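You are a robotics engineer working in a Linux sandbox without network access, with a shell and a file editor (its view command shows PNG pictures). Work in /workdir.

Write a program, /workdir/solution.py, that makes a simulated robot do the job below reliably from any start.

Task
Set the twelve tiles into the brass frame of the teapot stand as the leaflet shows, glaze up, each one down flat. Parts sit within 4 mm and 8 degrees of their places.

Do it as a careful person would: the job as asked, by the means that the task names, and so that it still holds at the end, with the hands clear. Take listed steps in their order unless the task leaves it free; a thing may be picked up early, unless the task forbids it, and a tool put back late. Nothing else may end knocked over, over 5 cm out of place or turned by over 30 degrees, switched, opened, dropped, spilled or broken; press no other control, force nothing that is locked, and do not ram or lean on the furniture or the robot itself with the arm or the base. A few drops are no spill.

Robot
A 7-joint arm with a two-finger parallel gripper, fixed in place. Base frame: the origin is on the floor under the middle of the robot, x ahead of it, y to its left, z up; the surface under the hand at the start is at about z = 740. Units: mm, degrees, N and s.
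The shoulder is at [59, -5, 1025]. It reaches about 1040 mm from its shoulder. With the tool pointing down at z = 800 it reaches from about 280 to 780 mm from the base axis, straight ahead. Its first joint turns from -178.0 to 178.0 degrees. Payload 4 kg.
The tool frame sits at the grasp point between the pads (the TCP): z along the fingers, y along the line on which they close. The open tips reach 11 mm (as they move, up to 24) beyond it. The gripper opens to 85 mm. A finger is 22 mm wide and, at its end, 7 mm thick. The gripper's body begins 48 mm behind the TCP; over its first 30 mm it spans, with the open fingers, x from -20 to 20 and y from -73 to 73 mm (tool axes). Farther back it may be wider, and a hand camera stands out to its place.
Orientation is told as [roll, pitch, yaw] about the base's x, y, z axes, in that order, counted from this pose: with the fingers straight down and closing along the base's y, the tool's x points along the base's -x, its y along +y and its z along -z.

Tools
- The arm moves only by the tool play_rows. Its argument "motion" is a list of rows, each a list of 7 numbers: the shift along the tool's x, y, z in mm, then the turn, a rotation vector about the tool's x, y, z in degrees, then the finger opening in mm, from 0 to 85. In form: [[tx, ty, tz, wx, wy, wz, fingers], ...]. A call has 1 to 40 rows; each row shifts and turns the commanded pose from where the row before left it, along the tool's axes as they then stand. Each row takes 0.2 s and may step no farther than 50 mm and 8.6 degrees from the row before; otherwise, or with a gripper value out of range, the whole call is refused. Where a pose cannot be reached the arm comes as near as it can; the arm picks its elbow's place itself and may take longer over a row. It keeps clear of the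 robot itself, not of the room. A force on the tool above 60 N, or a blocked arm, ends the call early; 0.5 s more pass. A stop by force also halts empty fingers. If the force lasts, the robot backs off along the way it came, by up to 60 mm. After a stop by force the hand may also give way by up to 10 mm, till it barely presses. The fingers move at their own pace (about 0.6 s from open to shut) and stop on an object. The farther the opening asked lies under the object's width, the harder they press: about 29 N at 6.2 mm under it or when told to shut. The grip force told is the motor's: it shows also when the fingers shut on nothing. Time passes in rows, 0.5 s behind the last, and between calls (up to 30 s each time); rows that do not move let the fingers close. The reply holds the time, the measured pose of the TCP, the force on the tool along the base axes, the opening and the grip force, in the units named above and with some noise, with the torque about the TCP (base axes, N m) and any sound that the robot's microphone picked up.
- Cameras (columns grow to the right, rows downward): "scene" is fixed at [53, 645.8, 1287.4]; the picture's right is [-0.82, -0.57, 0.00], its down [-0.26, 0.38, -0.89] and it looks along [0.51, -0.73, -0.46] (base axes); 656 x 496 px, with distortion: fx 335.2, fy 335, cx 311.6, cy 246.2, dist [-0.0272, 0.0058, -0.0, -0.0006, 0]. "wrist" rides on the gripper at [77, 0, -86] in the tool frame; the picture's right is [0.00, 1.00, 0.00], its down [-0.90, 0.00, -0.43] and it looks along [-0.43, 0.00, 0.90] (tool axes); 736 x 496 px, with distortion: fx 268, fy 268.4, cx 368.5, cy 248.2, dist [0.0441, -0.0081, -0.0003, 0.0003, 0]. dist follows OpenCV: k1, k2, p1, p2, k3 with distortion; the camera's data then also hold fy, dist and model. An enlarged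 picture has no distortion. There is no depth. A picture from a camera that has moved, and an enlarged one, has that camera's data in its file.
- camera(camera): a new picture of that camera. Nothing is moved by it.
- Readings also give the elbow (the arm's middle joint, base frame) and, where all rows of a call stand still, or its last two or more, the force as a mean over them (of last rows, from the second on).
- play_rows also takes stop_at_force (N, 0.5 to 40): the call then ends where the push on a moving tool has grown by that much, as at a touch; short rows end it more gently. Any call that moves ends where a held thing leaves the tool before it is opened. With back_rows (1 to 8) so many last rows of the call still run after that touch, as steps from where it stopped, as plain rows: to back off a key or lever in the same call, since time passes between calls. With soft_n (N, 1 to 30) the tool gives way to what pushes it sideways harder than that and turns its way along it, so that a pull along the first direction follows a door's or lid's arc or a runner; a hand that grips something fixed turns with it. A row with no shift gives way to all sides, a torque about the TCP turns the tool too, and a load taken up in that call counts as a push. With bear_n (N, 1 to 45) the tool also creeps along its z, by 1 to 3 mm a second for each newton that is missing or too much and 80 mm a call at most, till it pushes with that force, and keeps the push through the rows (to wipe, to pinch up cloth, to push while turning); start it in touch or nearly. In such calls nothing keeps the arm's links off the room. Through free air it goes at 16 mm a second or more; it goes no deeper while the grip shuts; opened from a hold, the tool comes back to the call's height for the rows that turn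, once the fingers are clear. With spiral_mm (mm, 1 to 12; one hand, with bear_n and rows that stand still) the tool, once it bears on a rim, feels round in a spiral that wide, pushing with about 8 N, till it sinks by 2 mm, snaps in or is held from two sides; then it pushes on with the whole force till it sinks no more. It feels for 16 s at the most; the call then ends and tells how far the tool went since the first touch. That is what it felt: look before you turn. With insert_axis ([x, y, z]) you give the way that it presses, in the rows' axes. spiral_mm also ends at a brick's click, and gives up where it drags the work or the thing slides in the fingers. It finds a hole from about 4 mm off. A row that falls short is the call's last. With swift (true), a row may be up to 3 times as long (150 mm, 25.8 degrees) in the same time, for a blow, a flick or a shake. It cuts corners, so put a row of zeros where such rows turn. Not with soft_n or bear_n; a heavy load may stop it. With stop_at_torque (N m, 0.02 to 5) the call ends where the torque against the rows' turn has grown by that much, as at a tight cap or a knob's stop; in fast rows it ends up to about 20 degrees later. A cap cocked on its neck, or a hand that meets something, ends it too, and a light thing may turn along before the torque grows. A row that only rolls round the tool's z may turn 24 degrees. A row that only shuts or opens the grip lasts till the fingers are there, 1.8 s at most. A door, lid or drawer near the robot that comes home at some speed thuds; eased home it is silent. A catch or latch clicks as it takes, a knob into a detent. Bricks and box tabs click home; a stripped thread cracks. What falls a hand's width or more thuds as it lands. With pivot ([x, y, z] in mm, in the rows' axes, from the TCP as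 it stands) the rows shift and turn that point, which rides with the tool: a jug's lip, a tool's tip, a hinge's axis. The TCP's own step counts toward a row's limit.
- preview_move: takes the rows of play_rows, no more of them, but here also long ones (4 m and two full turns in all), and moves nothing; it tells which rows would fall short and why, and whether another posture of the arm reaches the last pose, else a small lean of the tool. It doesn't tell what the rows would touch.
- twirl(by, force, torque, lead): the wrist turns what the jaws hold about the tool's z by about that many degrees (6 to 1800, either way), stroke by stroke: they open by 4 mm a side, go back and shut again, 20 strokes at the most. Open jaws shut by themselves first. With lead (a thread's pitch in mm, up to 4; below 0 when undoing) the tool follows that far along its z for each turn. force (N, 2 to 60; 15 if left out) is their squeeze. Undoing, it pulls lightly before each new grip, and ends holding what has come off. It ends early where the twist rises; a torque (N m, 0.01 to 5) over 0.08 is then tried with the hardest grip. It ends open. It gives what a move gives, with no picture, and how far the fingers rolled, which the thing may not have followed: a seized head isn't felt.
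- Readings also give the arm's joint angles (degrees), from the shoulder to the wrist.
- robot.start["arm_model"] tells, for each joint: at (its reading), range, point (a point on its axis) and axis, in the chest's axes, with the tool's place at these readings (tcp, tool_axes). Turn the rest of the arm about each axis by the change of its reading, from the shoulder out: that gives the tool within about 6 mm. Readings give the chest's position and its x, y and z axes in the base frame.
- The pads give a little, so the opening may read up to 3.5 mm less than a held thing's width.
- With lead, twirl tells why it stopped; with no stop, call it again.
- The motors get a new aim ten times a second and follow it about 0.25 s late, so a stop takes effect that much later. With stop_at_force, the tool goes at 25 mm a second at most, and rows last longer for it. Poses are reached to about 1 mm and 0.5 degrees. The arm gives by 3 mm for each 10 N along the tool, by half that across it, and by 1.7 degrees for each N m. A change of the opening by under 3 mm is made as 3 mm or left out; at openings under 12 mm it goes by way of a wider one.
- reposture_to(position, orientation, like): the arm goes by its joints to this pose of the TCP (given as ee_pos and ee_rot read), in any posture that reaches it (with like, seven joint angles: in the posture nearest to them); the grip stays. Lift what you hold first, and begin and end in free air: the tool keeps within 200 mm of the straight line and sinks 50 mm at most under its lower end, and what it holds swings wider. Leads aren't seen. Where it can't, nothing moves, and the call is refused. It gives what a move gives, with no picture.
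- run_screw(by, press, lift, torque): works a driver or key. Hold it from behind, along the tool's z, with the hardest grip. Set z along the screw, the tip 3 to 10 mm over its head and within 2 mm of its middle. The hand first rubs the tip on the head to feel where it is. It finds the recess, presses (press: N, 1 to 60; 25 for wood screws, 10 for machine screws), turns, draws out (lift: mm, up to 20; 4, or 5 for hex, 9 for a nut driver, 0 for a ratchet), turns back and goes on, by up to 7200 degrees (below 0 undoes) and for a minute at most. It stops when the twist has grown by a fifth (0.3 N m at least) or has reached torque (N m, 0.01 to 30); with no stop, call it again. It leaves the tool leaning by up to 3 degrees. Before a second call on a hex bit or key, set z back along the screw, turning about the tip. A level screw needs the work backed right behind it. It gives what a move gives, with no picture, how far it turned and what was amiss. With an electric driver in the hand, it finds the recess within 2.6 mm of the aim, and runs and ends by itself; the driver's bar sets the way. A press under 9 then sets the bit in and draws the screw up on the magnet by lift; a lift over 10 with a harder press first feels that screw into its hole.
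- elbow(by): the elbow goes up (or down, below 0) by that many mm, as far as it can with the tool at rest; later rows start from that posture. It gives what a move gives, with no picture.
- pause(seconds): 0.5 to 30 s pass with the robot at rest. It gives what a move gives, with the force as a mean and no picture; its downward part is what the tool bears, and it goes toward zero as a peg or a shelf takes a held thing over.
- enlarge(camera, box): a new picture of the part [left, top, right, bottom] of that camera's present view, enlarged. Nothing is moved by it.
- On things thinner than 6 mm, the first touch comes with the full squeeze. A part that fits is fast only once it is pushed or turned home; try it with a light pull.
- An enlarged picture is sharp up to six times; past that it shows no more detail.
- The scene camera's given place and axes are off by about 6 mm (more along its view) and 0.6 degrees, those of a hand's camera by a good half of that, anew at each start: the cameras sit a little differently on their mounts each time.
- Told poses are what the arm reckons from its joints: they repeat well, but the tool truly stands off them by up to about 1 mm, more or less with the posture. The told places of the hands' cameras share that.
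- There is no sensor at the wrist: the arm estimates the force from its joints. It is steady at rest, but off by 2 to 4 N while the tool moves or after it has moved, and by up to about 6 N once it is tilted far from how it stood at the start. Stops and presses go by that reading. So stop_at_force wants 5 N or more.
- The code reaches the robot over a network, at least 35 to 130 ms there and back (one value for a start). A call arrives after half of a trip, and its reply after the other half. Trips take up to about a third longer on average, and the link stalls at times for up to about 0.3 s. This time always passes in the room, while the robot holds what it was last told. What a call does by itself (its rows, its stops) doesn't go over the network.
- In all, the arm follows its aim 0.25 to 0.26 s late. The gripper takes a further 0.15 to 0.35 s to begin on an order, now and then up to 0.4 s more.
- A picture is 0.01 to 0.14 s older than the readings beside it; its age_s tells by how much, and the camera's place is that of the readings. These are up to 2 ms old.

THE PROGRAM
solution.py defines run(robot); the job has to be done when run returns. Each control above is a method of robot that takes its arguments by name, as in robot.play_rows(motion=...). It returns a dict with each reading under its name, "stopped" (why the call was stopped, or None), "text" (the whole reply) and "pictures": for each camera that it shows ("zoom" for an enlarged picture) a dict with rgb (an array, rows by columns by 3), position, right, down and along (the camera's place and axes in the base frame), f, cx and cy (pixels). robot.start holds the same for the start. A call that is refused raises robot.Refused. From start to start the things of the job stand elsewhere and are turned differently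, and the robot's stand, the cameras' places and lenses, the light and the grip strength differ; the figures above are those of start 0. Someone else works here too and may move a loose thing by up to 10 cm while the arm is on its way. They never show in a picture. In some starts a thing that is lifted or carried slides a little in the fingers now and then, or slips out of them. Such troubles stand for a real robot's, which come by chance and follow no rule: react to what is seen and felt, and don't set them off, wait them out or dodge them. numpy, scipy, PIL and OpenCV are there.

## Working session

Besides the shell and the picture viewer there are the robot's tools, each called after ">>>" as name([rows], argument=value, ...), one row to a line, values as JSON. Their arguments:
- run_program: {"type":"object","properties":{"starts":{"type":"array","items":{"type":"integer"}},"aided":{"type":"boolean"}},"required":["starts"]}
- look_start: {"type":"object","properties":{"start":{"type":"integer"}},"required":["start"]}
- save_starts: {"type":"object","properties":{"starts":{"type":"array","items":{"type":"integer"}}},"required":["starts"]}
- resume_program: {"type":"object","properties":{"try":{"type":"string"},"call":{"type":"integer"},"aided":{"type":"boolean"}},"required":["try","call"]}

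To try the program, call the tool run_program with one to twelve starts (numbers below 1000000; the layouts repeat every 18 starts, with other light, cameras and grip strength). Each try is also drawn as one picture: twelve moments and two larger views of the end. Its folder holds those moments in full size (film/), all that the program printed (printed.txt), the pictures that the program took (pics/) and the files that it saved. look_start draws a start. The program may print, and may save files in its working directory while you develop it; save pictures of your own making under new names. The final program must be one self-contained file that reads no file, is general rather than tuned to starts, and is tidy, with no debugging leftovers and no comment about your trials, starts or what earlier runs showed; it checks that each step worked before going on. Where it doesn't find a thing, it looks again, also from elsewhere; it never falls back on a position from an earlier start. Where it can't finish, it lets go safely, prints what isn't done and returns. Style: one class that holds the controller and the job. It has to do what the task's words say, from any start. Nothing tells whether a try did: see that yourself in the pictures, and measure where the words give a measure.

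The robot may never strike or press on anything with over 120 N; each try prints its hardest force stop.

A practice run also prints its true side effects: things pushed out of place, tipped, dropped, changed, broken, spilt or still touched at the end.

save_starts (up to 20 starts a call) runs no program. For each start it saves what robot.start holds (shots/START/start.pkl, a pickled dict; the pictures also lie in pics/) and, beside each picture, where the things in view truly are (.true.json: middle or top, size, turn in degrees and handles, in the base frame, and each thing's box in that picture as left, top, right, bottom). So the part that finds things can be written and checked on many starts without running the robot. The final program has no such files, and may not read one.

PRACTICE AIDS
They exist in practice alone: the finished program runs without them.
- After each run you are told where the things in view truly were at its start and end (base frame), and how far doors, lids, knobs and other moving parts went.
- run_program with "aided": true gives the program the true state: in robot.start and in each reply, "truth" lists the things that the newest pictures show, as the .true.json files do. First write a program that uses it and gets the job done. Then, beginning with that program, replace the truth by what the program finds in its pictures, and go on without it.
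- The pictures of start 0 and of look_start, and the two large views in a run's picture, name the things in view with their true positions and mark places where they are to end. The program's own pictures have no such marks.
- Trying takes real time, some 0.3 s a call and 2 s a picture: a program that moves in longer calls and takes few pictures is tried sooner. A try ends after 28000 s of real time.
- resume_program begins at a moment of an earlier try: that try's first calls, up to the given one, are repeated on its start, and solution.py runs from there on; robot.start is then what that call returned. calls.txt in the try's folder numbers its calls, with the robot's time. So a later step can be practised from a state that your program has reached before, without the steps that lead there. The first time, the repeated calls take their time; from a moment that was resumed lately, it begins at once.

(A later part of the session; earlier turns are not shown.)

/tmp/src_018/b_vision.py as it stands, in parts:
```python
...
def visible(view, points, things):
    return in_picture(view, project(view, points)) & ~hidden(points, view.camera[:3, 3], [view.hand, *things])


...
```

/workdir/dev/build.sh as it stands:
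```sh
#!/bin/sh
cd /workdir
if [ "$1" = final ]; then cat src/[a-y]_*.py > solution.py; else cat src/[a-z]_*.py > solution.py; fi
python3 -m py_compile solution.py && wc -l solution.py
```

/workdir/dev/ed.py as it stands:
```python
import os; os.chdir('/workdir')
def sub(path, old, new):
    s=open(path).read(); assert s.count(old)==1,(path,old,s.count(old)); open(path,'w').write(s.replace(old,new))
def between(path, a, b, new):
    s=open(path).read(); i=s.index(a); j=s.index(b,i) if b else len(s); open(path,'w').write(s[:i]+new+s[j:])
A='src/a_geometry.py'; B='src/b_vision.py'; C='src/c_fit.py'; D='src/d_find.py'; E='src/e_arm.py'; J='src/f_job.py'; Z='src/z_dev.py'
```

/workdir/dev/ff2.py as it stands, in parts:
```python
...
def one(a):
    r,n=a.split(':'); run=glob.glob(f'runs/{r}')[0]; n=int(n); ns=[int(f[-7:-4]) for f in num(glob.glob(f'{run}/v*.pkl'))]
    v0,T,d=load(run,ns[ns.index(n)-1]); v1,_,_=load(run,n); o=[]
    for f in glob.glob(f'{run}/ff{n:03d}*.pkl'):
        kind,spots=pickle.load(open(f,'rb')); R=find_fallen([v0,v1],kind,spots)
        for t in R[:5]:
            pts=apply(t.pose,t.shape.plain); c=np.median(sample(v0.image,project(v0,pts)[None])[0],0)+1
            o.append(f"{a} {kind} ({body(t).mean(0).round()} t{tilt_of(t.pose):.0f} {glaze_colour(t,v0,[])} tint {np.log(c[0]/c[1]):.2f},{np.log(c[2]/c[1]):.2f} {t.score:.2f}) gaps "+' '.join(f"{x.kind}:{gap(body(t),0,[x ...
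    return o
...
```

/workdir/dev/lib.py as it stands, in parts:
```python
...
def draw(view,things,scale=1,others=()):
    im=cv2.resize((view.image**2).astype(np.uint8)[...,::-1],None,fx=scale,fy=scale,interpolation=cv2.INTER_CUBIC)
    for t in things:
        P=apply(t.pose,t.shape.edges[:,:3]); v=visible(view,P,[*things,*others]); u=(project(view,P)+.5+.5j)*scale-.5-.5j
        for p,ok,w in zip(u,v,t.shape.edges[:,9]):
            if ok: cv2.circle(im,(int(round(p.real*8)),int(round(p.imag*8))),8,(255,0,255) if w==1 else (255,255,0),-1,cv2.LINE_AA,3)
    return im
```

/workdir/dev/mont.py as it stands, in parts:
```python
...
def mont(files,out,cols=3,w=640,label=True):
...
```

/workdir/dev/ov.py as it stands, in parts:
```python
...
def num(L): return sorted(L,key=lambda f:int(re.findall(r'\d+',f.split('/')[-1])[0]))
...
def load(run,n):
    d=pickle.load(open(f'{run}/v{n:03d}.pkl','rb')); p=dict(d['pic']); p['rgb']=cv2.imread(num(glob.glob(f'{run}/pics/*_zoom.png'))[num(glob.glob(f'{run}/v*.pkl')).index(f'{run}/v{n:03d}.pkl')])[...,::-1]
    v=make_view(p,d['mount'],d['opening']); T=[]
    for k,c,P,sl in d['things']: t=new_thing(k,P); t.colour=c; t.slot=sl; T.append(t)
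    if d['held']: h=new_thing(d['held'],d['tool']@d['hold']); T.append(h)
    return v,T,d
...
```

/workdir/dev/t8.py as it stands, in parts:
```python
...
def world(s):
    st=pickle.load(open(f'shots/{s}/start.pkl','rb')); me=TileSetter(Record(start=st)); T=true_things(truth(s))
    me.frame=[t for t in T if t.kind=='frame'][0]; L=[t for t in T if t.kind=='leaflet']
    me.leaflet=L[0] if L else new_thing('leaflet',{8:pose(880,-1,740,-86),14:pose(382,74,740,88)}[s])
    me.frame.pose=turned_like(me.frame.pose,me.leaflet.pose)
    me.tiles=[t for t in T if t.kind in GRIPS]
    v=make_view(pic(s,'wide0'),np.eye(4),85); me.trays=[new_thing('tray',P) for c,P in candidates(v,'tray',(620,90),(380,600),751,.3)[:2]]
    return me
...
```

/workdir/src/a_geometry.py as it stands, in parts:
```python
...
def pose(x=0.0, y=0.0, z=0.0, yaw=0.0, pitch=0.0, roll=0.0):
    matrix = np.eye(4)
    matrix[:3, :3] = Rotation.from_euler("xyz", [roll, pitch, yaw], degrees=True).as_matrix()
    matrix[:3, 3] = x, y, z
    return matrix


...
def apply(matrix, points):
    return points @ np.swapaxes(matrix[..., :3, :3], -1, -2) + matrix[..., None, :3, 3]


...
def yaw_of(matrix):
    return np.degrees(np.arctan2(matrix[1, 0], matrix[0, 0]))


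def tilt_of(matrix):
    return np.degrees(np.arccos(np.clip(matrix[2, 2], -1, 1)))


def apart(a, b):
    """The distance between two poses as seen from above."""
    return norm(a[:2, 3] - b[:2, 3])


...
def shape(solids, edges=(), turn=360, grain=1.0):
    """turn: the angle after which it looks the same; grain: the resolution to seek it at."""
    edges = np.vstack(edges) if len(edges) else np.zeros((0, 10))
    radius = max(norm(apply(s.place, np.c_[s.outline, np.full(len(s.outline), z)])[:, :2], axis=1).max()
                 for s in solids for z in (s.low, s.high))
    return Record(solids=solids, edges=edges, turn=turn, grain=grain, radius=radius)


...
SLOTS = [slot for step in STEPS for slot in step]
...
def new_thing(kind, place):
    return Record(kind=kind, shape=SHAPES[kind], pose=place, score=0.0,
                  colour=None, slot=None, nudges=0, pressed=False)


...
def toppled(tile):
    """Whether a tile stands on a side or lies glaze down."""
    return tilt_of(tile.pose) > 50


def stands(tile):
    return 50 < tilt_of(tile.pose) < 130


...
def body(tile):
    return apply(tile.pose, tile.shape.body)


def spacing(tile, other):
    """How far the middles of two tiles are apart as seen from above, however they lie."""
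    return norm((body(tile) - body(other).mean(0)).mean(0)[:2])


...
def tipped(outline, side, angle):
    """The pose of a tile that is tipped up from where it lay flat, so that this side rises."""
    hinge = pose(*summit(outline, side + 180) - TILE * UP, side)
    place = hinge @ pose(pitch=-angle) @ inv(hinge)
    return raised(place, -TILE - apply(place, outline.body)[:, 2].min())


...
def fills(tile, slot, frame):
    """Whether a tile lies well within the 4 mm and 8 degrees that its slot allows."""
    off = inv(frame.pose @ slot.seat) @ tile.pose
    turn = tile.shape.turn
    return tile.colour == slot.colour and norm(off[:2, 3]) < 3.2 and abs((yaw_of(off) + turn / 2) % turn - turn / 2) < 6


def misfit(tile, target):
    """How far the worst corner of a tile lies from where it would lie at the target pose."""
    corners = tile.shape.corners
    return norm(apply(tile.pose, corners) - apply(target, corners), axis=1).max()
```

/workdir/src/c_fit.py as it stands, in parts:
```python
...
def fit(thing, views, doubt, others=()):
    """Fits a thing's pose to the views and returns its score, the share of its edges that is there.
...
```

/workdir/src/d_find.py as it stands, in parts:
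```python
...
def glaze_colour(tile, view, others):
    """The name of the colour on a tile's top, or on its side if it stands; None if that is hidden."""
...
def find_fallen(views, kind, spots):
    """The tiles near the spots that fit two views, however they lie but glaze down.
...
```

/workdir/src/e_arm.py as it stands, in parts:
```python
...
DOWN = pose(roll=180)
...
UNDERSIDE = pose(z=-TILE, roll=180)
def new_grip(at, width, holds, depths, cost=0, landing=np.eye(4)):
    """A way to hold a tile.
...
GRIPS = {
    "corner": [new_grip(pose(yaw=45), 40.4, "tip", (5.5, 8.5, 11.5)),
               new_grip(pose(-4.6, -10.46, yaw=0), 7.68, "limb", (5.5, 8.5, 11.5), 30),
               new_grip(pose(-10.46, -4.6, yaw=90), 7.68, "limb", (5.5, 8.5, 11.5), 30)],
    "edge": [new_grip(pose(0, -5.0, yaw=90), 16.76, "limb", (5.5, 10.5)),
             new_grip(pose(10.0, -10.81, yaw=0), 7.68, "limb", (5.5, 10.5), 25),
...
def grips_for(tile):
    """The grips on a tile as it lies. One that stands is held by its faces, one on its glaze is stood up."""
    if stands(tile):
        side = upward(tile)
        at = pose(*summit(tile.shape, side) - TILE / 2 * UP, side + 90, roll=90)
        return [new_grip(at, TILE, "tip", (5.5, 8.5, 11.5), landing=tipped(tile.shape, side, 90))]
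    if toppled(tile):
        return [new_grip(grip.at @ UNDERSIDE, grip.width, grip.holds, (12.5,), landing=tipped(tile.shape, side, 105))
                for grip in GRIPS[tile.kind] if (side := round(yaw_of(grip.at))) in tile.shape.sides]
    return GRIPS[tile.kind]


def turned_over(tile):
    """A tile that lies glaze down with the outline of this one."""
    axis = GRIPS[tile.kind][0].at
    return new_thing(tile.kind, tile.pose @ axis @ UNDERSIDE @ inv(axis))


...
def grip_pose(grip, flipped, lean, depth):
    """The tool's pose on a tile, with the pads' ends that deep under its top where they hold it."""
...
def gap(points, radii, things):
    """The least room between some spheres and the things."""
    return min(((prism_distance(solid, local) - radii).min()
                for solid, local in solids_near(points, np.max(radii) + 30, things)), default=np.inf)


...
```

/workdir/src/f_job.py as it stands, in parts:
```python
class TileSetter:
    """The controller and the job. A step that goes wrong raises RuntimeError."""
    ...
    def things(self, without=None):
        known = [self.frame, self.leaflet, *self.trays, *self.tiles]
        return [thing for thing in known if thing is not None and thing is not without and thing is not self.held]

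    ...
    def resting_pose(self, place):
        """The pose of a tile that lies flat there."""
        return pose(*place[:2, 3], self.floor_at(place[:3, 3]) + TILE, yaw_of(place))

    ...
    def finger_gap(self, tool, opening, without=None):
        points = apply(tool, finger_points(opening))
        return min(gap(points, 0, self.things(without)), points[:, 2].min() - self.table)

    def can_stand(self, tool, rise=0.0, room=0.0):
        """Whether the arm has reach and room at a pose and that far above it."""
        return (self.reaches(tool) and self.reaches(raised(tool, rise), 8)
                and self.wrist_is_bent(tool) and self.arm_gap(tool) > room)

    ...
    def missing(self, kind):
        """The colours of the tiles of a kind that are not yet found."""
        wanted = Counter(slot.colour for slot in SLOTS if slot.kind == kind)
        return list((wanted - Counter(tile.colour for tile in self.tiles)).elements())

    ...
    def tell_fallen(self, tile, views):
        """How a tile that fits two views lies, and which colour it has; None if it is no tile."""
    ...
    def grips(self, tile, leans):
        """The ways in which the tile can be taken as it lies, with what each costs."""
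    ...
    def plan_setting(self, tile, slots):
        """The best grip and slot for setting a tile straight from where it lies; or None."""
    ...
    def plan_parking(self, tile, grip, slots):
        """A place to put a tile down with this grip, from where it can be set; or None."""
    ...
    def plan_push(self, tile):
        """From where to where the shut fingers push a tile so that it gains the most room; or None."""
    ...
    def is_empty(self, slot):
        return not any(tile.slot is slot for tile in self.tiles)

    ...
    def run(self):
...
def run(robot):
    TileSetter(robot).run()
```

```bash
cd /workdir; export OMP_NUM_THREADS=1 OPENBLAS_NUM_THREADS=1; cat dev/ov.py | head -30; grep -n "EXP" runs/019_start{1,4,9,12}/log.txt | cut -c1-150; ls runs/019_start4/ff* runs/019_start9/ff* | head -60 | tr '\n' ' '
```

```text
# python3 dev/ov.py RUN cols n1 n2 ... : overlays of the last fit made on these calls' pictures
from lib import *
import json
import re
def num(L): return sorted(L,key=lambda f:int(re.findall(r'\d+',f.split('/')[-1])[0]))
def fits(run):
    out=[]
    with open(f'{run}/fits.pkl','rb') as f:
        while True:
            try: out.append(pickle.load(f))
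            except EOFError: return out
def load(run,n):
    d=pickle.load(open(f'{run}/v{n:03d}.pkl','rb')); p=dict(d['pic']); p['rgb']=cv2.imread(num(glob.glob(f'{run}/pics/*_zoom.png'))[num(glob.glob(f'{run}/v*.pkl')).index(f'{run}/v{n:03d}.pkl')])[...,::-1]
    v=make_view(p,d['mount'],d['opening']); T=[]
    for k,c,P,sl in d['things']: t=new_thing(k,P); t.colour=c; t.slot=sl; T.append(t)
    if d['held']: h=new_thing(d['held'],d['tool']@d['hold']); T.append(h)
    return v,T,d
if __name__=='__main__':
    run=glob.glob(f'runs/{sys.argv[1]}*')[0]; F=fits(run); ims=[]; cols=int(sys.argv[2])
    for n in map(int,sys.argv[3:]):
        v,T,d=load(run,n); f=[x for x in F if x[0]==n]
        th=[new_thing(x[2],x[5]) for x in (f if f and f[0][1] in('spot_tiles','find_furniture') else f[-1:])]
        im=draw(v,th,1.5,[t for t in T if th and t.kind in GRIPS and (t.kind!=th[0].kind or apart(t.pose,th[0].pose)>15)]); cv2.putText(im,f'{n} '+(f'{f[-1][6]:.2f}' if f else ''),(8,30),0,1,(0,255,0),2); ims.append(im)
    mont(ims,'my/m1.png',cols,min(1104,1950//cols))
runs/019_start1/log.txt:95:[49 105s] EXP slip black 3 11 (699.50 66.10 804.00 y15.4 t179.4)
runs/019_start1/log.txt:96:[49 105s] TROUBLE in work EXP slip
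runs/019_start1/log.txt:137:[76 191s] EXP slip black 9 17 (624.60 -15.20 805.10 y15.9 t180.0)
runs/019_start1/log.txt:138:[76 191s] TROUBLE in work EXP slip
runs/019_start1/log.txt:653:[384 1106s] EXP slip teal 12 14 (645.30 143.30 800.60 y91.9 t179.9)
runs/019_start1/log.txt:654:[384 1106s] TROUBLE in work EXP slip
runs/019_start4/log.txt:209:[111 190s] EXP slip black 11 24 (694.60 93.60 802.60 y66.6 t165.0)
runs/019_start4/log.txt:210:[111 190s] TROUBLE in work EXP slip
runs/019_start9/log.txt:409:[211 366s] EXP slip teal 9 14 (626.40 131.30 800.10 y87.9 t179.8)
runs/019_start9/log.txt:410:[211 366s] TROUBLE in work EXP slip
runs/019_start9/log.txt:524:[266 488s] EXP slip teal 1 11 (683.00 -118.00 800.60 y-46.0 t179.5)
runs/019_start9/log.txt:525:[266 488s] TROUBLE in work EXP slip
runs/019_start9/log.txt:658:[357 925s] EXP slip teal 6 8 (631.20 41.00 800.60 y-84.2 t179.7)
runs/019_start9/log.txt:659:[357 925s] TROUBLE in work EXP slip
runs/019_start12/log.txt:82:[47 98s] EXP slip black 4 9 (668.70 115.40 805.00 y22.1 t179.9)
runs/019_start12/log.txt:83:[47 98s] TROUBLE in work EXP slip
runs/019_start12/log.txt:199:[131 343s] EXP slip black 10 14 (548.70 76.20 805.50 y29.0 t169.8)
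runs/019_start12/log.txt:200:[131 343s] TROUBLE in work EXP slip
runs/019_start12/log.txt:286:[196 605s] EXP slip black 10 15 (652.60 72.60 804.30 y-53.9 t160.4)
runs/019_start12/log.txt:287:[196 605s] TROUBLE in work EXP slip
runs/019_start4/ff123corner.pkl runs/019_start4/ff155corner.pkl runs/019_start4/ff159corner.pkl runs/019_start4/ff163corner.pkl runs/019_start4/ff167corner.pkl runs/019_start4/ff171corner.pkl runs/019_start4/ff193corner.pkl runs/019_start4/ff225corner.pkl runs/019_start4/ff229corner.pkl runs/019_start4/ff233corner.pkl runs/019_start4/ff237corner.pkl runs/019_start4/ff241corner.pkl runs/019_start4/ff247corner.pkl runs/019_start4/ff251corner.pkl runs/019_start4/ff255corner.pkl runs/019_start4/ff259corner.pkl runs/019_start4/ff277corner.pkl runs/019_start4/ff309corner.pkl runs/019_start4/ff313corner.pkl runs/019_start4/ff317corner.pkl runs/019_start4/ff321corner.pkl runs/019_start4/ff325corner.pkl runs/019_start4/ff331corner.pkl runs/019_start4/ff335corner.pkl runs/019_start4/ff339corner.pkl runs/019_start4/ff343corner.pkl runs/019_start9/ff192edge.pkl runs/019_start9/ff227edge.pkl runs/019_start9/ff282edge.pkl runs/019_start9/ff314edge.pkl runs/019_start9/ff318edge.pkl runs/019_start9/ff322edge.pkl runs/019_start9/ff326edge.pkl runs/019_start9/ff330edge.pkl runs/019_start9/ff334edge.pkl runs/019_start9/ff340edge.pkl runs/019_start9/ff344edge.pkl runs/019_start9/ff348edge.pkl runs/019_start9/ff373edge.pkl runs/019_start9/ff405edge.pkl runs/019_start9/ff409edge.pkl runs/019_start9/ff413edge.pkl runs/019_start9/ff417edge.pkl runs/019_start9/ff421edge.pkl runs/019_start9/ff425edge.pkl runs/019_start9/ff429edge.pkl runs/019_start9/ff433edge.pkl runs/019_start9/ff437edge.pkl runs/019_start9/ff457edge.pkl runs/019_start9/ff489edge.pkl runs/019_start9/ff495edge.pkl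 runs/019_start9/ff499edge.pkl runs/019_start9/ff503edge.pkl runs/019_start9/ff507edge.pkl runs/019_start9/ff511edge.pkl runs/019_start9/ff515edge.pkl runs/019_start9/ff519edge.pkl runs/019_start9/ff523edge.pkl runs/019_start9/ff562edge.pkl runs/019_start9/ff594edge.pkl 
```

```bash
cd /workdir; export OMP_NUM_THREADS=1 OPENBLAS_NUM_THREADS=1; cat > dev/t11.py <<'EOF'
# offline: RUN:n reruns spot_fallen's second half on stored views and plans what to do with the find
from ov import *
from multiprocessing import Pool
def state(run,T,d):
    s=int(run.split('start')[1])%18
    me=TileSetter(Record(start=pickle.load(open(f'shots/{s}/start.pkl','rb'))))
    me.frame=[t for t in T if t.kind=='frame'][0]; me.leaflet=[t for t in T if t.kind=='leaflet'][0]
    me.trays=[t for t in T if t.kind=='tray']; me.table=d['table']; me.tiles=[t for t in T if t.kind in GRIPS]
    for t in me.tiles:
        t.slot=next((sl for sl in SLOTS if fills(t,sl,me.frame)),None) if t.slot else None; t.score=.9
    return me
def one(a):
    r,n=a.split(':'); run=glob.glob(f'runs/{r}')[0]; n=int(n); ns=[int(f[-7:-4]) for f in num(glob.glob(f'{run}/v*.pkl'))]
    v0,T,d=load(run,ns[ns.index(n)-1]); v1,_,_=load(run,n); me=state(run,T,d); o=[]
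    for f in glob.glob(f'{run}/ff{n:03d}*.pkl'):
        kind,spots=pickle.load(open(f,'rb')); spots=spots.reshape(51,51,3); new=[]
        for g in find_fallen([v0,v1],kind,spots):
            if me.missing(kind) and (t:=me.tell_fallen(g,[v0,v1])): me.tiles.append(t); new.append(t)
        for t in new:
            s=f"{a} {t.colour} {kind} {body(t).mean(0).round()} t{tilt_of(t.pose):.0f} {t.score:.2f}"
            if PLAN and (toppled(t) or apart(t.pose,me.frame.pose)<100):
                slots=[sl for sl in SLOTS if me.is_empty(sl)]; t0=time.time()
                p=me.plan_setting(t,slots); s+=f" set={p and round(p.cost)}"
                G=sorted(me.grips(t,range(-25,56,5)),key=lambda g:g.cost); s+=f" grips={len(G)}"
                for g in G[:6]:
                    P=me.plan_parking(t,g,slots); s+=f" [w{g.width:.0f} l{tilt_of(t.pose@g.on_tile@DOWN):.0f} c{g.cost:.0f} {'ok' if P is not None else 'no'}]"
                    if P is not None: break
                q=me.plan_push(t); s+=f" push={q and ((q.end-q.start)[:2,3].round(),round(q.room,1))} {time.time()-t0:.0f}s"
            o.append(s)
    return '\n'.join(o) or a+' -'
PLAN=not os.environ.get('NOPLAN')
if __name__=='__main__':
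    for o in Pool(2).imap(one,sys.argv[1:]): print(o,flush=True)
EOF
time python3 dev/t11.py 019_start4:123 019_start4:171 019_start9:373 019_start12:508 $(ls runs/019_start1/ff* | sed 's/.*ff\([0-9]*\).*/\1/' | awk '$1>384 && $1<420 {print "019_start1:"$1}')
```

```text
019_start4:123 black corner [737. 139. 749.] t177 0.77 set=None grips=0 push=None 0s
019_start4:171 -
019_start9:373 teal edge [651. -34. 747.] t177 0.77 set=None grips=2 [w17 l17 c31 ok] push=(array([16.,  4.]), 20) 0s
019_start12:508 black corner [572. 108. 757.] t0 0.96 set=None grips=0 push=(array([ -8., -15.]), np.float64(11.0)) 1s
019_start1:394 teal edge [634. 144. 762.] t90 0.83 set=None grips=66 [w15 l0 c-31 ok] push=(array([16.,  4.]), np.float64(14.4)) 1s
real	1m26.151s
user	2m17.441s
sys	0m7.061s
```

```bash
cd /workdir; export OMP_NUM_THREADS=1 OPENBLAS_NUM_THREADS=1; cat > dev/t12.py <<'EOF'
from t11 import *
run='runs/019_start4'; n=123
ns=[int(f[-7:-4]) for f in num(glob.glob(f'{run}/v*.pkl'))]
v0,T,d=load(run,ns[ns.index(n)-1]); v1,_,_=load(run,n); me=state(run,T,d)
kind,spots=pickle.load(open(f'{run}/ff{n}corner.pkl','rb'))
for g in find_fallen([v0,v1],kind,spots):
    if me.missing(kind) and (t:=me.tell_fallen(g,[v0,v1])): me.tiles.append(t); break
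print(me.frame.pose[:3,3],yaw_of(me.frame.pose)); print(apply(inv(me.frame.pose),body(t)), gap(body(t),0,me.things(t)))
pickle.dump(t.pose,open('/tmp/tp.pkl','wb'))
for grip,fl,lean in itertools.product(grips_for(t),(0,1),range(-25,56,10)):
    on=grip_pose(grip,fl,lean,12.5); tool=t.pose@on; landed=grip.landing@on
    print(grip.width,fl,lean,round(tilt_of(landed@DOWN)),round(landed[2,0],2),me.can_stand(tool,40),round(me.finger_gap(tool,grip.width+6,t),1))
ims=[draw(v,[t],1.5) for v in (v0,v1)]; mont(ims,'my/m1.png',2,900)
EOF
python3 dev/t12.py
```

```text
[644.27 108.53 764.12] 88.27241872032675
[[  41.86  -79.6   -22.64]
 [  47.2  -107.69  -22.09]
 [  38.23 -101.59  -22.61]
 [  35.76  -88.58  -22.87]
 [  22.77  -91.06  -23.51]
 [  13.8   -84.95  -24.03]
 [  41.1   -79.45   -7.66]
 [  46.43 -107.54   -7.11]
 [  37.46 -101.44   -7.63]
 [  34.99  -88.43   -7.89]
 [  22.    -90.91   -8.53]
 [  13.04  -84.8    -9.05]] 4.449638177582528
7.68 0 -25 50 0.77 False 3.5
7.68 0 -15 60 0.87 False 3.6
7.68 0 -5 70 0.94 False 3.6
7.68 0 5 80 0.98 True 3.2
7.68 0 15 90 1.0 True 3.2
7.68 0 25 100 0.98 True 3.3
7.68 0 35 110 0.94 False 3.3
7.68 0 45 120 0.87 False 3.4
7.68 0 55 130 0.77 False 3.5
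7.68 1 -25 100 -0.98 False 3.3
7.68 1 -15 90 -1.0 False 3.2
7.68 1 -5 80 -0.98 True 3.2
7.68 1 5 70 -0.94 False 3.6
7.68 1 15 60 -0.87 False 3.6
7.68 1 25 50 -0.77 False 3.5
7.68 1 35 40 -0.64 False 3.5
7.68 1 45 30 -0.5 False 3.4
7.68 1 55 20 -0.34 False 3.3
7.68 0 -25 50 0.77 True -3.4
7.68 0 -15 60 0.87 True -2.8
7.68 0 -5 70 0.94 True -4.0
7.68 0 5 80 0.98 True -3.1
7.68 0 15 90 1.0 True -2.9
7.68 0 25 100 0.98 True -2.8
7.68 0 35 110 0.94 True -2.6
7.68 0 45 120 0.87 False -2.3
7.68 0 55 130 0.77 False -1.8
7.68 1 -25 100 -0.98 True -2.8
7.68 1 -15 90 -1.0 True -2.9
7.68 1 -5 80 -0.98 True -3.1
7.68 1 5 70 -0.94 True -4.0
7.68 1 15 60 -0.87 True -2.8
7.68 1 25 50 -0.77 True -3.4
7.68 1 35 40 -0.64 True -3.0
7.68 1 45 30 -0.5 False -3.1
7.68 1 55 20 -0.34 False -3.1
```

View /workdir/my/m1.png

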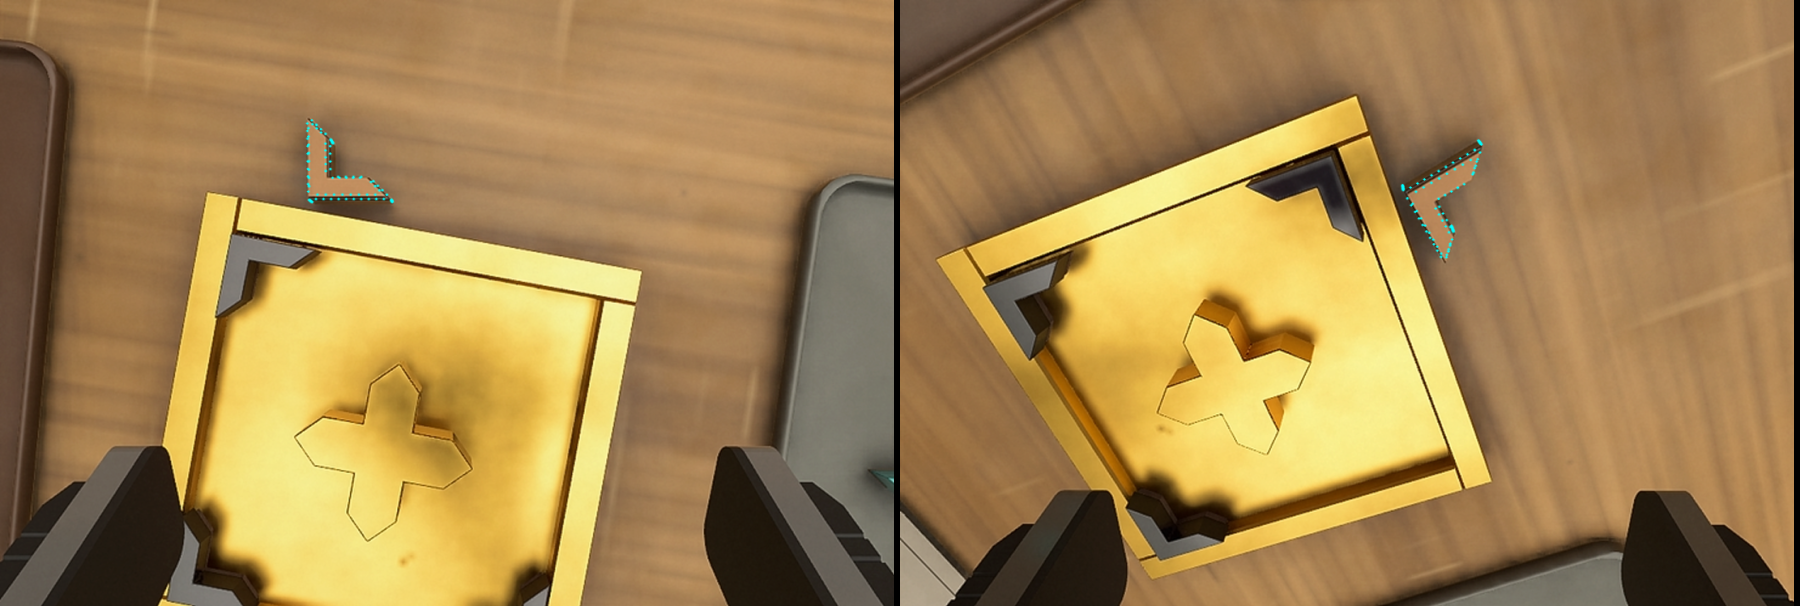

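```bash
cd /workdir; export OMP_NUM_THREADS=1 OPENBLAS_NUM_THREADS=1; PYTHONPATH=dev python3 - <<'EOF'
from ed import *
sub(E,'''        return [new_grip(grip.at @ UNDERSIDE, grip.width, grip.holds, (12.5,), landing=tipped(tile.shape, side, 105))
                for grip in GRIPS[tile.kind] if (side := round(yaw_of(grip.at))) in tile.shape.sides]
''','''        return [new_grip(grip.at @ UNDERSIDE, grip.width, grip.holds, (12.5,), cost, tipped(tile.shape, side, angle))
                for grip in GRIPS[tile.kind] if (side := round(yaw_of(grip.at))) in tile.shape.sides
                for angle, cost in ((105, 0), (180, 150))]
''')
sub(E,'''    """The grips on a tile as it lies. One that stands is held by its faces, one on its glaze is stood up."""''',
'''    """The grips on a tile as it lies.

    One that stands is held by its faces. One that lies glaze down is stood up, or else only moved.
    """''')
EOF
dev/build.sh; python3 dev/t11.py 019_start4:123 019_start9:373; cat runs/019_start4/calls.txt | sed -n 108,114p | cut -c1-150
```

```text
1592 solution.py
019_start4:123 black corner [737. 139. 749.] t177 0.77 set=None grips=9 [w8 l3 c129 ok] push=None 0s
019_start9:373 teal edge [651. -34. 747.] t177 0.77 set=None grips=32 [w17 l17 c31 ok] push=(array([16.,  4.]), 20) 0s
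108 183.5 s play_rows
109 185.1 s play_rows
110 186.4 s play_rows
111 190.0 s play_rows
112 191.3 s play_rows
113 194.1 s play_rows
114 195.1 s play_rows
```

>>> resume_program(try="019_start4", call=111, aided=true)

```text
start 4: the program ran to its end; ended at 892 s after 337 calls; force stops 0; side effects: none; picture: runs/020_start4/film.png
truly, at the start (base frame, mm): brass tile frame middle [645.0, 109.0, 752.0], turned 88.0 degrees; black corner tile middle [723.0, -296.0, 747.0], turned -129.0 degrees; teal edge tile middle [652.0, -192.0, 751.0], turned 80.0 degrees; blue star tile middle [573.0, -196.0, 751.0], turned 83.0 degrees; black corner tile middle [716.0, 304.0, 751.0], turned 90.0 degrees; teal edge tile middle [650.0, 300.0, 751.0], turned 81.0 degrees; white star tile middle [571.0, 293.0, 751.0], turned 83.0 degrees; black corner tile middle [715.0, -88.0, 751.0], turned 98.0 degrees; teal edge tile middle [650.0, -92.0, 751.0], turned 99.0 degrees; yellow star tile middle [572.0, -90.0, 751.0], turned 102.0 degrees; black corner tile middle [731.0, 362.0, 751.0], turned -88.0 degrees; teal edge tile middle [644.0, 402.0, 751.0], turned 94.0 degrees; red star tile middle [566.0, 399.0, 751.0], turned 85.0 degrees; grey tile tray middle [638.0, -143.0, 745.0], turned 91.0 degrees; tile leaflet middle [382.0, 116.0, 873.0], turned 92.0 degrees
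truly, at the end (base frame, mm): brass tile frame middle [645.0, 109.0, 752.0], turned 88.0 degrees; black corner tile middle [599.0, 157.0, 756.0], turned -92.0 degrees; teal edge tile middle [648.0, 156.0, 756.0], turned 178.0 degrees; blue star tile middle [676.0, 77.0, 756.0], turned 133.0 degrees; black corner tile middle [596.0, 63.0, 756.0], turned -2.0 degrees; teal edge tile middle [643.0, 62.0, 756.0], turned -2.0 degrees; white star tile middle [677.0, 140.0, 756.0], turned 88.0 degrees; black corner tile middle [695.0, 155.0, 756.0], turned 178.0 degrees; teal edge tile middle [693.0, 107.0, 756.0], turned 88.0 degrees; yellow star tile middle [615.0, 142.0, 756.0], turned 133.0 degrees; black corner tile middle [691.0, 59.0, 756.0], turned 88.0 degrees; teal edge tile middle [597.0, 110.0, 756.0], turned -91.0 degrees; red star tile middle [613.0, 79.0, 756.0], turned 89.0 degrees; tile leaflet middle [382.0, 116.0, 873.0], turned 92.0 degrees; grey tile tray middle [638.0, -143.0, 745.0], turned 91.0 degrees; brown tile tray middle [634.0, 349.0, 745.0], turned 93.0 degrees
All twelve tiles are set.
calls 337 robot 892s real 1028s
```

>>> resume_program(try="019_start9", call=357, aided=true)

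```text
start 9: the program ran to its end; ended at 3203 s after 523 calls; force stops 0; side effects: none; picture: runs/021_start9/film.png
truly, at the start (base frame, mm): brass tile frame middle [629.0, 83.0, 752.0], turned 96.0 degrees; black corner tile middle [797.0, -210.0, 747.0], turned -94.0 degrees; teal edge tile middle [663.0, -235.0, 751.0], turned 79.0 degrees; blue star tile middle [584.0, -238.0, 751.0], turned 83.0 degrees; black corner tile middle [730.0, 255.0, 751.0], turned 87.0 degrees; teal edge tile middle [663.0, 255.0, 751.0], turned 78.0 degrees; white star tile middle [584.0, 252.0, 751.0], turned 80.0 degrees; black corner tile middle [727.0, -131.0, 751.0], turned 97.0 degrees; teal edge tile middle [663.0, -135.0, 751.0], turned 98.0 degrees; yellow star tile middle [584.0, -132.0, 751.0], turned 102.0 degrees; black corner tile middle [779.0, 451.0, 747.0], turned 8.0 degrees; teal edge tile middle [663.0, 357.0, 751.0], turned 91.0 degrees; red star tile middle [584.0, 358.0, 751.0], turned 82.0 degrees; tile leaflet middle [372.0, 57.0, 873.0], turned 91.0 degrees; brown tile tray middle [650.0, 305.0, 745.0], turned 90.0 degrees
truly, at the end (base frame, mm): brass tile frame middle [629.0, 83.0, 752.0], turned 96.0 degrees; black corner tile middle [587.0, 31.0, 756.0], turned 5.0 degrees; teal edge tile middle [653.0, -35.0, 747.0], turned 14.0 degrees; blue star tile middle [584.0, -238.0, 751.0], turned 83.0 degrees; black corner tile middle [682.0, 40.0, 756.0], turned 96.0 degrees; teal edge tile middle [634.0, 37.0, 756.0], turned 6.0 degrees; white star tile middle [584.0, 252.0, 751.0], turned 80.0 degrees; black corner tile middle [672.0, 136.0, 756.0], turned -174.0 degrees; teal edge tile middle [676.0, 88.0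, 756.0], turned 95.0 degrees; yellow star tile middle [584.0, -132.0, 751.0], turned 102.0 degrees; black corner tile middle [578.0, 125.0, 756.0], turned -84.0 degrees; teal edge tile middle [624.0, 130.0, 756.0], turned -174.0 degrees; red star tile middle [584.0, 358.0, 751.0], turned 82.0 degrees; tile leaflet middle [372.0, 57.0, 873.0], turned 91.0 degrees; brown tile tray middle [650.0, 305.0, 745.0], turned 90.0 degrees; grey tile tray middle [650.0, -185.0, 745.0], turned 90.0 degrees
truly, parts that move: barrel pump handle turns from 0 (shut) to 40 (open) degrees: -0 at the start, -0 to -0 on the way, -0 at the end
Looking again: no edge tile can be taken.
Looking again: no edge tile can be taken.
Looking again: no edge tile can be taken.
Looking again: no edge tile can be taken.
Not set: teal edge, red star, yellow star, white star, blue star.
calls 523 robot 3203s real 3654s
```

```bash
cd /workdir; grep -h "TOLD\|TOOK\|TROUBLE\|PARKED\|PUSHPLAN\|CAL\|Trace\|Error" runs/020_start4/log.txt | cut -c1-170 | head -24; echo ======; grep -h "TOLD\|TOOK\|TROUBLE\|PARKED\|PUSHPLAN\|CAL\|Trace\|Error\|TILES" runs/021_start9/log.txt | cut -c1-170 | head -30; grep -h "FALLEN" runs/021_start9/log.txt | cut -c1-200 | head -8
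```

```text
[21 232s] CAL [ 1.45 -1.72 9.44 -0.03 -0.01 -0.01] 739.7158333394427 (645.25 107.99 763.72 y88.2 t0.0)
[72 393s] TOLD black (741.27 135.68 738.93 y8.5 t179.4) 0.76
[81 439s] TOOK black (742.45 136.10 738.95 y9.3 t179.4) grip 7.68 cost 129 lean 180 hold [ 6.52 -10.18 26.45]
[92 459s] TOLD black (597.60 358.94 744.55 y153.5 t178.9) 0.73
[102 502s] PARKED (620.44 346.88 758.71 y-27.1 t0.0)
[109 513s] TOOK black (596.92 359.28 744.54 y153.9 t178.9) grip 7.68 cost 24 lean 135 hold [ -6.88 -10.85 31.76]
[122 536s] TOLD black (618.00 319.36 757.88 y-55.0 t91.1) 0.73
[132 579s] PARKED (605.46 346.11 758.71 y112.9 t0.0)
[137 589s] TOOK black (617.17 319.62 757.88 y-54.0 t91.1) grip 15.0 cost -33 lean 90 hold [-14.84 7.87 27. ]
[148 605s] TOLD black (620.80 348.91 758.71 y96.2 t0.0) 0.87
[158 645s] PARKED (620.44 346.88 758.71 y92.9 t0.0)
[163 654s] TOOK black (620.18 349.12 758.71 y96.3 t0.0) grip 40.4 cost -18 lean 0 hold [-0.25 -0. 16.59]
[185 683s] TOOK teal (651.10 -92.04 758.73 y99.1 t0.0) grip 16.76 cost -32 lean 0 hold [ 5.55 -1.11 13.17]
[207 712s] TOOK teal (652.27 -192.92 758.72 y79.5 t0.0) grip 16.76 cost -32 lean 0 hold [ 5.46 0.25 13.5 ]
[225 738s] TOOK teal (650.70 298.37 758.70 y81.0 t0.0) grip 16.76 cost -31 lean 0 hold [ 6.04 0.02 13.17]
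[243 764s] TOOK teal (645.11 401.95 758.71 y94.0 t0.0) grip 16.76 cost -31 lean 0 hold [ 6.39 -0.48 12.78]
[265 800s] TOOK yellow (572.11 -90.39 758.73 y12.4 t0.0) grip 55.0 cost -24 lean 0 hold [-0.16 0.33 14.27]
[282 822s] TOOK blue (573.29 -196.37 758.72 y38.2 t0.0) grip 55.0 cost -23 lean 0 hold [ 0.11 -0.01 14.18]
[303 850s] TOOK white (572.00 292.42 758.72 y38.3 t0.0) grip 55.0 cost -23 lean 0 hold [-0.14 -0.17 13.88]
[324 877s] TOOK red (566.34 398.19 758.71 y40.2 t0.0) grip 55.0 cost -23 lean 0 hold [-0.39 0.09 13.49]
======
[25 972s] CAL [ 0.82 1.32 -1.15 -0.06 -0.04 0.3 ] 739.8158333394427 (628.54 81.56 763.82 y95.5 t0.0)
[66 1034s] TOLD teal (641.51 177.24 754.11 y-176.8 t90.0) 0.83
[178 1784s] TILES 11 [('white', '(583.60 250.08 758.82 y35.0 t0.0)', 0.97), ('teal', '(623.05 128.85 763.82 y-174.3 t0.0)', 0.96), ('teal', '(674.90 85.49 763.82 y95.4 t0
[185 1795s] TOOK teal (641.30 177.44 754.13 y-176.8 t90.0) grip 15.0 cost -28 lean 90 hold [-0.65 -7.6 30.58]
[198 1817s] TOLD teal (645.33 247.75 758.78 y109.3 t0.0) 0.94
[264 2134s] TILES 11 [('teal', '(645.33 247.75 758.78 y109.3 t0.0)', 0.94), ('white', '(583.68 250.12 758.82 y35.0 t0.0)', 0.97), ('yellow', '(582.59 -133.66 758.81 y11.4
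[264 2134s] PARKED (649.83 250.43 758.82 y109.6 t0.0)
[269 2171s] TOOK teal (645.75 247.84 758.79 y109.3 t0.0) grip 16.76 cost -33 lean 0 hold [ 5.95 -0.26 13.72]
[288 2198s] TROUBLE in work no edge tile can be taken
[364 2508s] TILES 11 [('white', '(583.70 250.02 758.83 y35.0 t0.0)', 0.97), ('yellow', '(582.92 -133.47 758.81 y11.4 t0.0)', 0.97), ('blue', '(582.33 -239.56 758.81 y37.2
[366 2533s] TROUBLE in work no edge tile can be taken
[442 2841s] TILES 11 [('white', '(583.52 250.11 758.83 y35.0 t0.0)', 0.97), ('yellow', '(582.85 -133.78 758.81 y11.4 t0.0)', 0.97), ('blue', '(582.21 -239.82 758.81 y37.2
[444 2865s] TROUBLE in work no edge tile can be taken
[520 3176s] TILES 11 [('white', '(583.56 250.07 758.82 y35.0 t0.0)', 0.97), ('yellow', '(583.22 -133.59 758.81 y11.4 t0.0)', 0.97), ('blue', '(582.62 -239.74 758.81 y37.2
[522 3201s] TROUBLE in work no edge tile can be taken
[66 1034s] FALLEN edge [('(623.05 129.14 763.33 y-174.4 t0.4)', 0.97), ('(675.00 85.49 763.56 y95.4 t1.0)', 0.95), ('(641.51 177.24 754.11 y-176.8 t90.0)', 0.83), ('(700.01 121.80 740.94 y-84.7 t88.4)
[70 1070s] FALLEN edge [('(652.24 -36.39 754.31 y-166.0 t2.4)', 0.83), ('(667.98 23.24 742.35 y5.8 t82.6)', 0.69), ('(708.18 59.74 738.16 y-84.7 t84.1)', 0.63), ('(579.76 14.03 748.71 y11.7 t82.5)', 0
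[74 1106s] FALLEN edge [('(448.84 162.77 742.12 y97.8 t71.4)', 0.7), ('(568.47 39.90 740.19 y-84.5 t89.1)', 0.68), ('(560.63 122.23 738.47 y-84.3 t89.1)', 0.67), ('(564.08 90.49 739.37 y-84.7 t86.7)',
[78 1138s] FALLEN edge [('(569.68 42.01 739.34 y-84.5 t85.9)', 0.65), ('(567.27 68.06 737.28 y-84.7 t86.5)', 0.65), ('(455.97 -1.16 747.71 y90.4 t9.0)', 0.61), ('(571.09 12.56 753.92 y7.4 t84.5)', 0.5
[82 1172s] FALLEN edge [('(680.15 136.75 741.87 y77.5 t66.8)', 0.67), ('(688.11 59.94 749.79 y107.2 t58.5)', 0.63), ('(705.34 53.55 755.10 y-60.7 t109.3)', 0.6), ('(716.20 200.37 762.01 y0.0 t16.8)', 
[86 1198s] FALLEN edge [('(641.90 166.24 755.11 y3.1 t89.7)', 0.72), ('(583.33 169.55 766.09 y4.4 t50.2)', 0.71), ('(678.32 179.18 747.90 y179.9 t4.5)', 0.66), ('(714.59 181.30 754.90 y179.9 t34.2)', 
[90 1224s] FALLEN edge [('(691.07 58.42 745.43 y90.4 t72.0)', 0.67), ('(695.82 27.39 750.87 y106.8 t72.0)', 0.62), ('(707.52 -61.39 757.49 y0.2 t39.7)', 0.57), ('(731.47 -59.44 754.67 y-0.3 t24.9)', 0
[94 1253s] FALLEN edge [('(449.58 199.69 744.43 y100.3 t76.1)', 0.77), ('(575.61 165.07 760.22 y4.5 t48.3)', 0.7), ('(599.03 181.03 753.50 y179.8 t33.2)', 0.63), ('(573.68 210.47 760.86 y-0.3 t6.8)', 
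```

```bash
cd /workdir; export OMP_NUM_THREADS=1 OPENBLAS_NUM_THREADS=1; grep -h "FALLEN" runs/021_start9/log.txt | grep "(65[0-9]\.[0-9]* -3" | cut -c1-120; cat > dev/t13.py <<'EOF'
from t11 import *
def two(a):
    r,n=a.split(':'); run=glob.glob(f'runs/{r}')[0]; n=int(n)
    ns=[int(f[-7:-4]) for f in num(glob.glob(f'{run}/v*.pkl'))]
    v0,T,d=load(run,ns[ns.index(n)-1]); v1,_,_=load(run,n); me=state(run,T,d); views=[v0,v1]; o=[]; ims=[]
    kind,spots=pickle.load(open(glob.glob(f'{run}/ff{n:03d}*.pkl')[0],'rb'))
    for g in find_fallen(views,kind,spots):
        if g.score>.7 and not toppled(g) and all(spacing(g,t)>14 for t in me.tiles):
            level=new_thing(kind,me.resting_pose(g.pose)); m=misfit(g,level.pose); fit(level,views,(1.5,.05,.05,2))
            t=turned_over(level); fit(t,views,(1.5,2,6,3))
            o.append(f"{a} {g.pose[:3,3]} {g.score:.2f} mis {m:.1f} level {level.score:.2f} col {[glaze_colour(level,v,[]) for v in views]} over {t.score:.2f} t{tilt_of(t.pose):.0f} low {body(t)[:,2].min()-me.table:.1f} gap {gap(body(t),0,me.things()):.1f}")
            ims+=[draw(v,[t],1.5) for v in views]
    return o,ims
if __name__=='__main__':
    R=Pool(2).map(two,sys.argv[1:])
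    for o,_ in R: print('\n'.join(o))
    mont(sum((i for _,i in R),[])[:4],'my/m1.png',2,900)
EOF
python3 dev/t13.py 021_start9:70 019_start9:373
```

```text
[70 1070s] FALLEN edge [('(652.24 -36.39 754.31 y-166.0 t2.4)', 0.83), ('(667.98 23.24 742.35 y5.8 t82.6)', 0.69), ('(70
[332 2262s] FALLEN edge [('(633.20 34.96 764.21 y5.3 t0.1)', 0.88), ('(652.21 -36.43 754.37 y-166.0 t2.4)', 0.84), ('(58
[410 2596s] FALLEN edge [('(633.28 35.09 763.78 y5.4 t0.5)', 0.93), ('(652.37 -36.42 754.45 y-166.0 t0.9)', 0.91), ('(58
[488 2931s] FALLEN edge [('(633.31 35.05 764.14 y5.4 t0.4)', 0.93), ('(652.40 -36.33 754.79 y-166.0 t0.6)', 0.92), ('(58
021_start9:70 [652.24 -36.39 754.31] 0.83 mis 1.1 level 0.82 col ['yellow', 'yellow'] over 0.65 t179 low 0.1 gap 20.4
019_start9:373 [651.98 -36.57 754.35] 0.86 mis 0.9 level 0.85 col ['yellow', 'yellow'] over 0.77 t177 low -1.0 gap 19.3
```

```bash
cd /workdir; export OMP_NUM_THREADS=1 OPENBLAS_NUM_THREADS=1; cat > dev/t14.py <<'EOF'
from t11 import *
import t11, lib
def se(mode):
    def seen_edges(thing, view, others):
        e = thing.shape.edges.copy()
        if stands(thing) or toppled(thing) and mode==0: e[:,9]=1
        elif toppled(thing):
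            flat=abs(e[:,5])<.5
            if mode==1: e[flat,9]=1
            if mode==2: e[flat,9]=np.where(e[flat,2]<-1,1,.3)
            if mode==3: e[flat,9]=np.where(e[flat,2]<-12,.3,1)
        e = e[e[:, 9] > 0]
        return e[visible(view, apply(thing.pose, e[:, :3]), [thing, *others])]
    return seen_edges
def two(a):
    r,n,k,P=a; run=glob.glob(f'runs/{r}')[0]
    ns=[int(f[-7:-4]) for f in num(glob.glob(f'{run}/v*.pkl'))]
    v0,T,d=load(run,ns[ns.index(n)-1]); v1,_,_=load(run,n); views=[v0,v1]; o=[]
    for mode in range(4):
        lib.seen_edges=se(mode)
        t=turned_over(new_thing(k,P)); fit(t,views,(1.5,2,6,3)); o.append(f"{t.score:.2f} t{tilt_of(t.pose):.0f} z{body(t)[:,2].min():.1f}")
    return f"{r}:{n} "+' | '.join(o)
if __name__=='__main__':
    E=pose(652.2,-36.4,754.8,-166)
    for o in Pool(2).map(two,[('021_start9',n,'edge',E) for n in (70,332,410,488)]+[('019_start9',373,'edge',E),('019_start4',123,'corner',pose(742.3,134.9,755,-81))]): print(o)
EOF
python3 dev/t14.py; grep -h "fit take" runs/020_start4/log.txt | head -6 | cut -c1-140
```

```text
021_start9:70 0.65 t179 z739.9 | 0.62 t179 z739.9 | 0.63 t176 z739.0 | 0.67 t179 z739.1
021_start9:332 0.66 t179 z740.3 | 0.62 t179 z740.0 | 0.62 t177 z739.4 | 0.64 t179 z739.8
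021_start9:410 0.66 t179 z739.7 | 0.64 t179 z739.5 | 0.63 t177 z738.9 | 0.72 t179 z738.7
021_start9:488 0.69 t179 z740.0 | 0.63 t179 z739.8 | 0.62 t177 z739.3 | 0.66 t179 z739.3
019_start9:373 0.77 t177 z738.9 | 0.75 t178 z739.2 | 0.71 t174 z738.5 | 0.83 t178 z737.7
019_start4:123 0.77 t177 z740.3 | 0.72 t175 z739.3 | 0.72 t175 z739.3 | 0.78 t175 z739.0
[78 434s] fit takeL corner 0.69 (742.45 136.10 738.95 y9.3 t179.4) d [ 1.23 -0.24 -0.01 0. -0.01 -0.78] 
[106 508s] fit takeL corner 0.72 (596.92 359.28 744.54 y153.9 t178.9) d [ 0.76 0. 0.01 -0. 0. -0.33] 
[134 583s] fit takeL corner 0.83 (617.17 319.62 757.88 y-54.0 t91.1) d [-0.02 0.66 -0.56 0.3 0.02 -0.01] 
[160 649s] fit takeL corner 0.91 (620.18 349.12 758.71 y96.3 t0.0) d [ 0.27 0.6 0.01 0. -0. 0.08] 
[182 678s] fit takeL edge 0.97 (651.10 -92.04 758.73 y99.1 t0.0) d [ 0.45 -0.76 0. 0. -0. 0.01] 
[204 707s] fit takeL edge 0.96 (652.27 -192.92 758.72 y79.5 t0.0) d [ 0.42 -0.37 -0. 0. -0. -0.02] 
```

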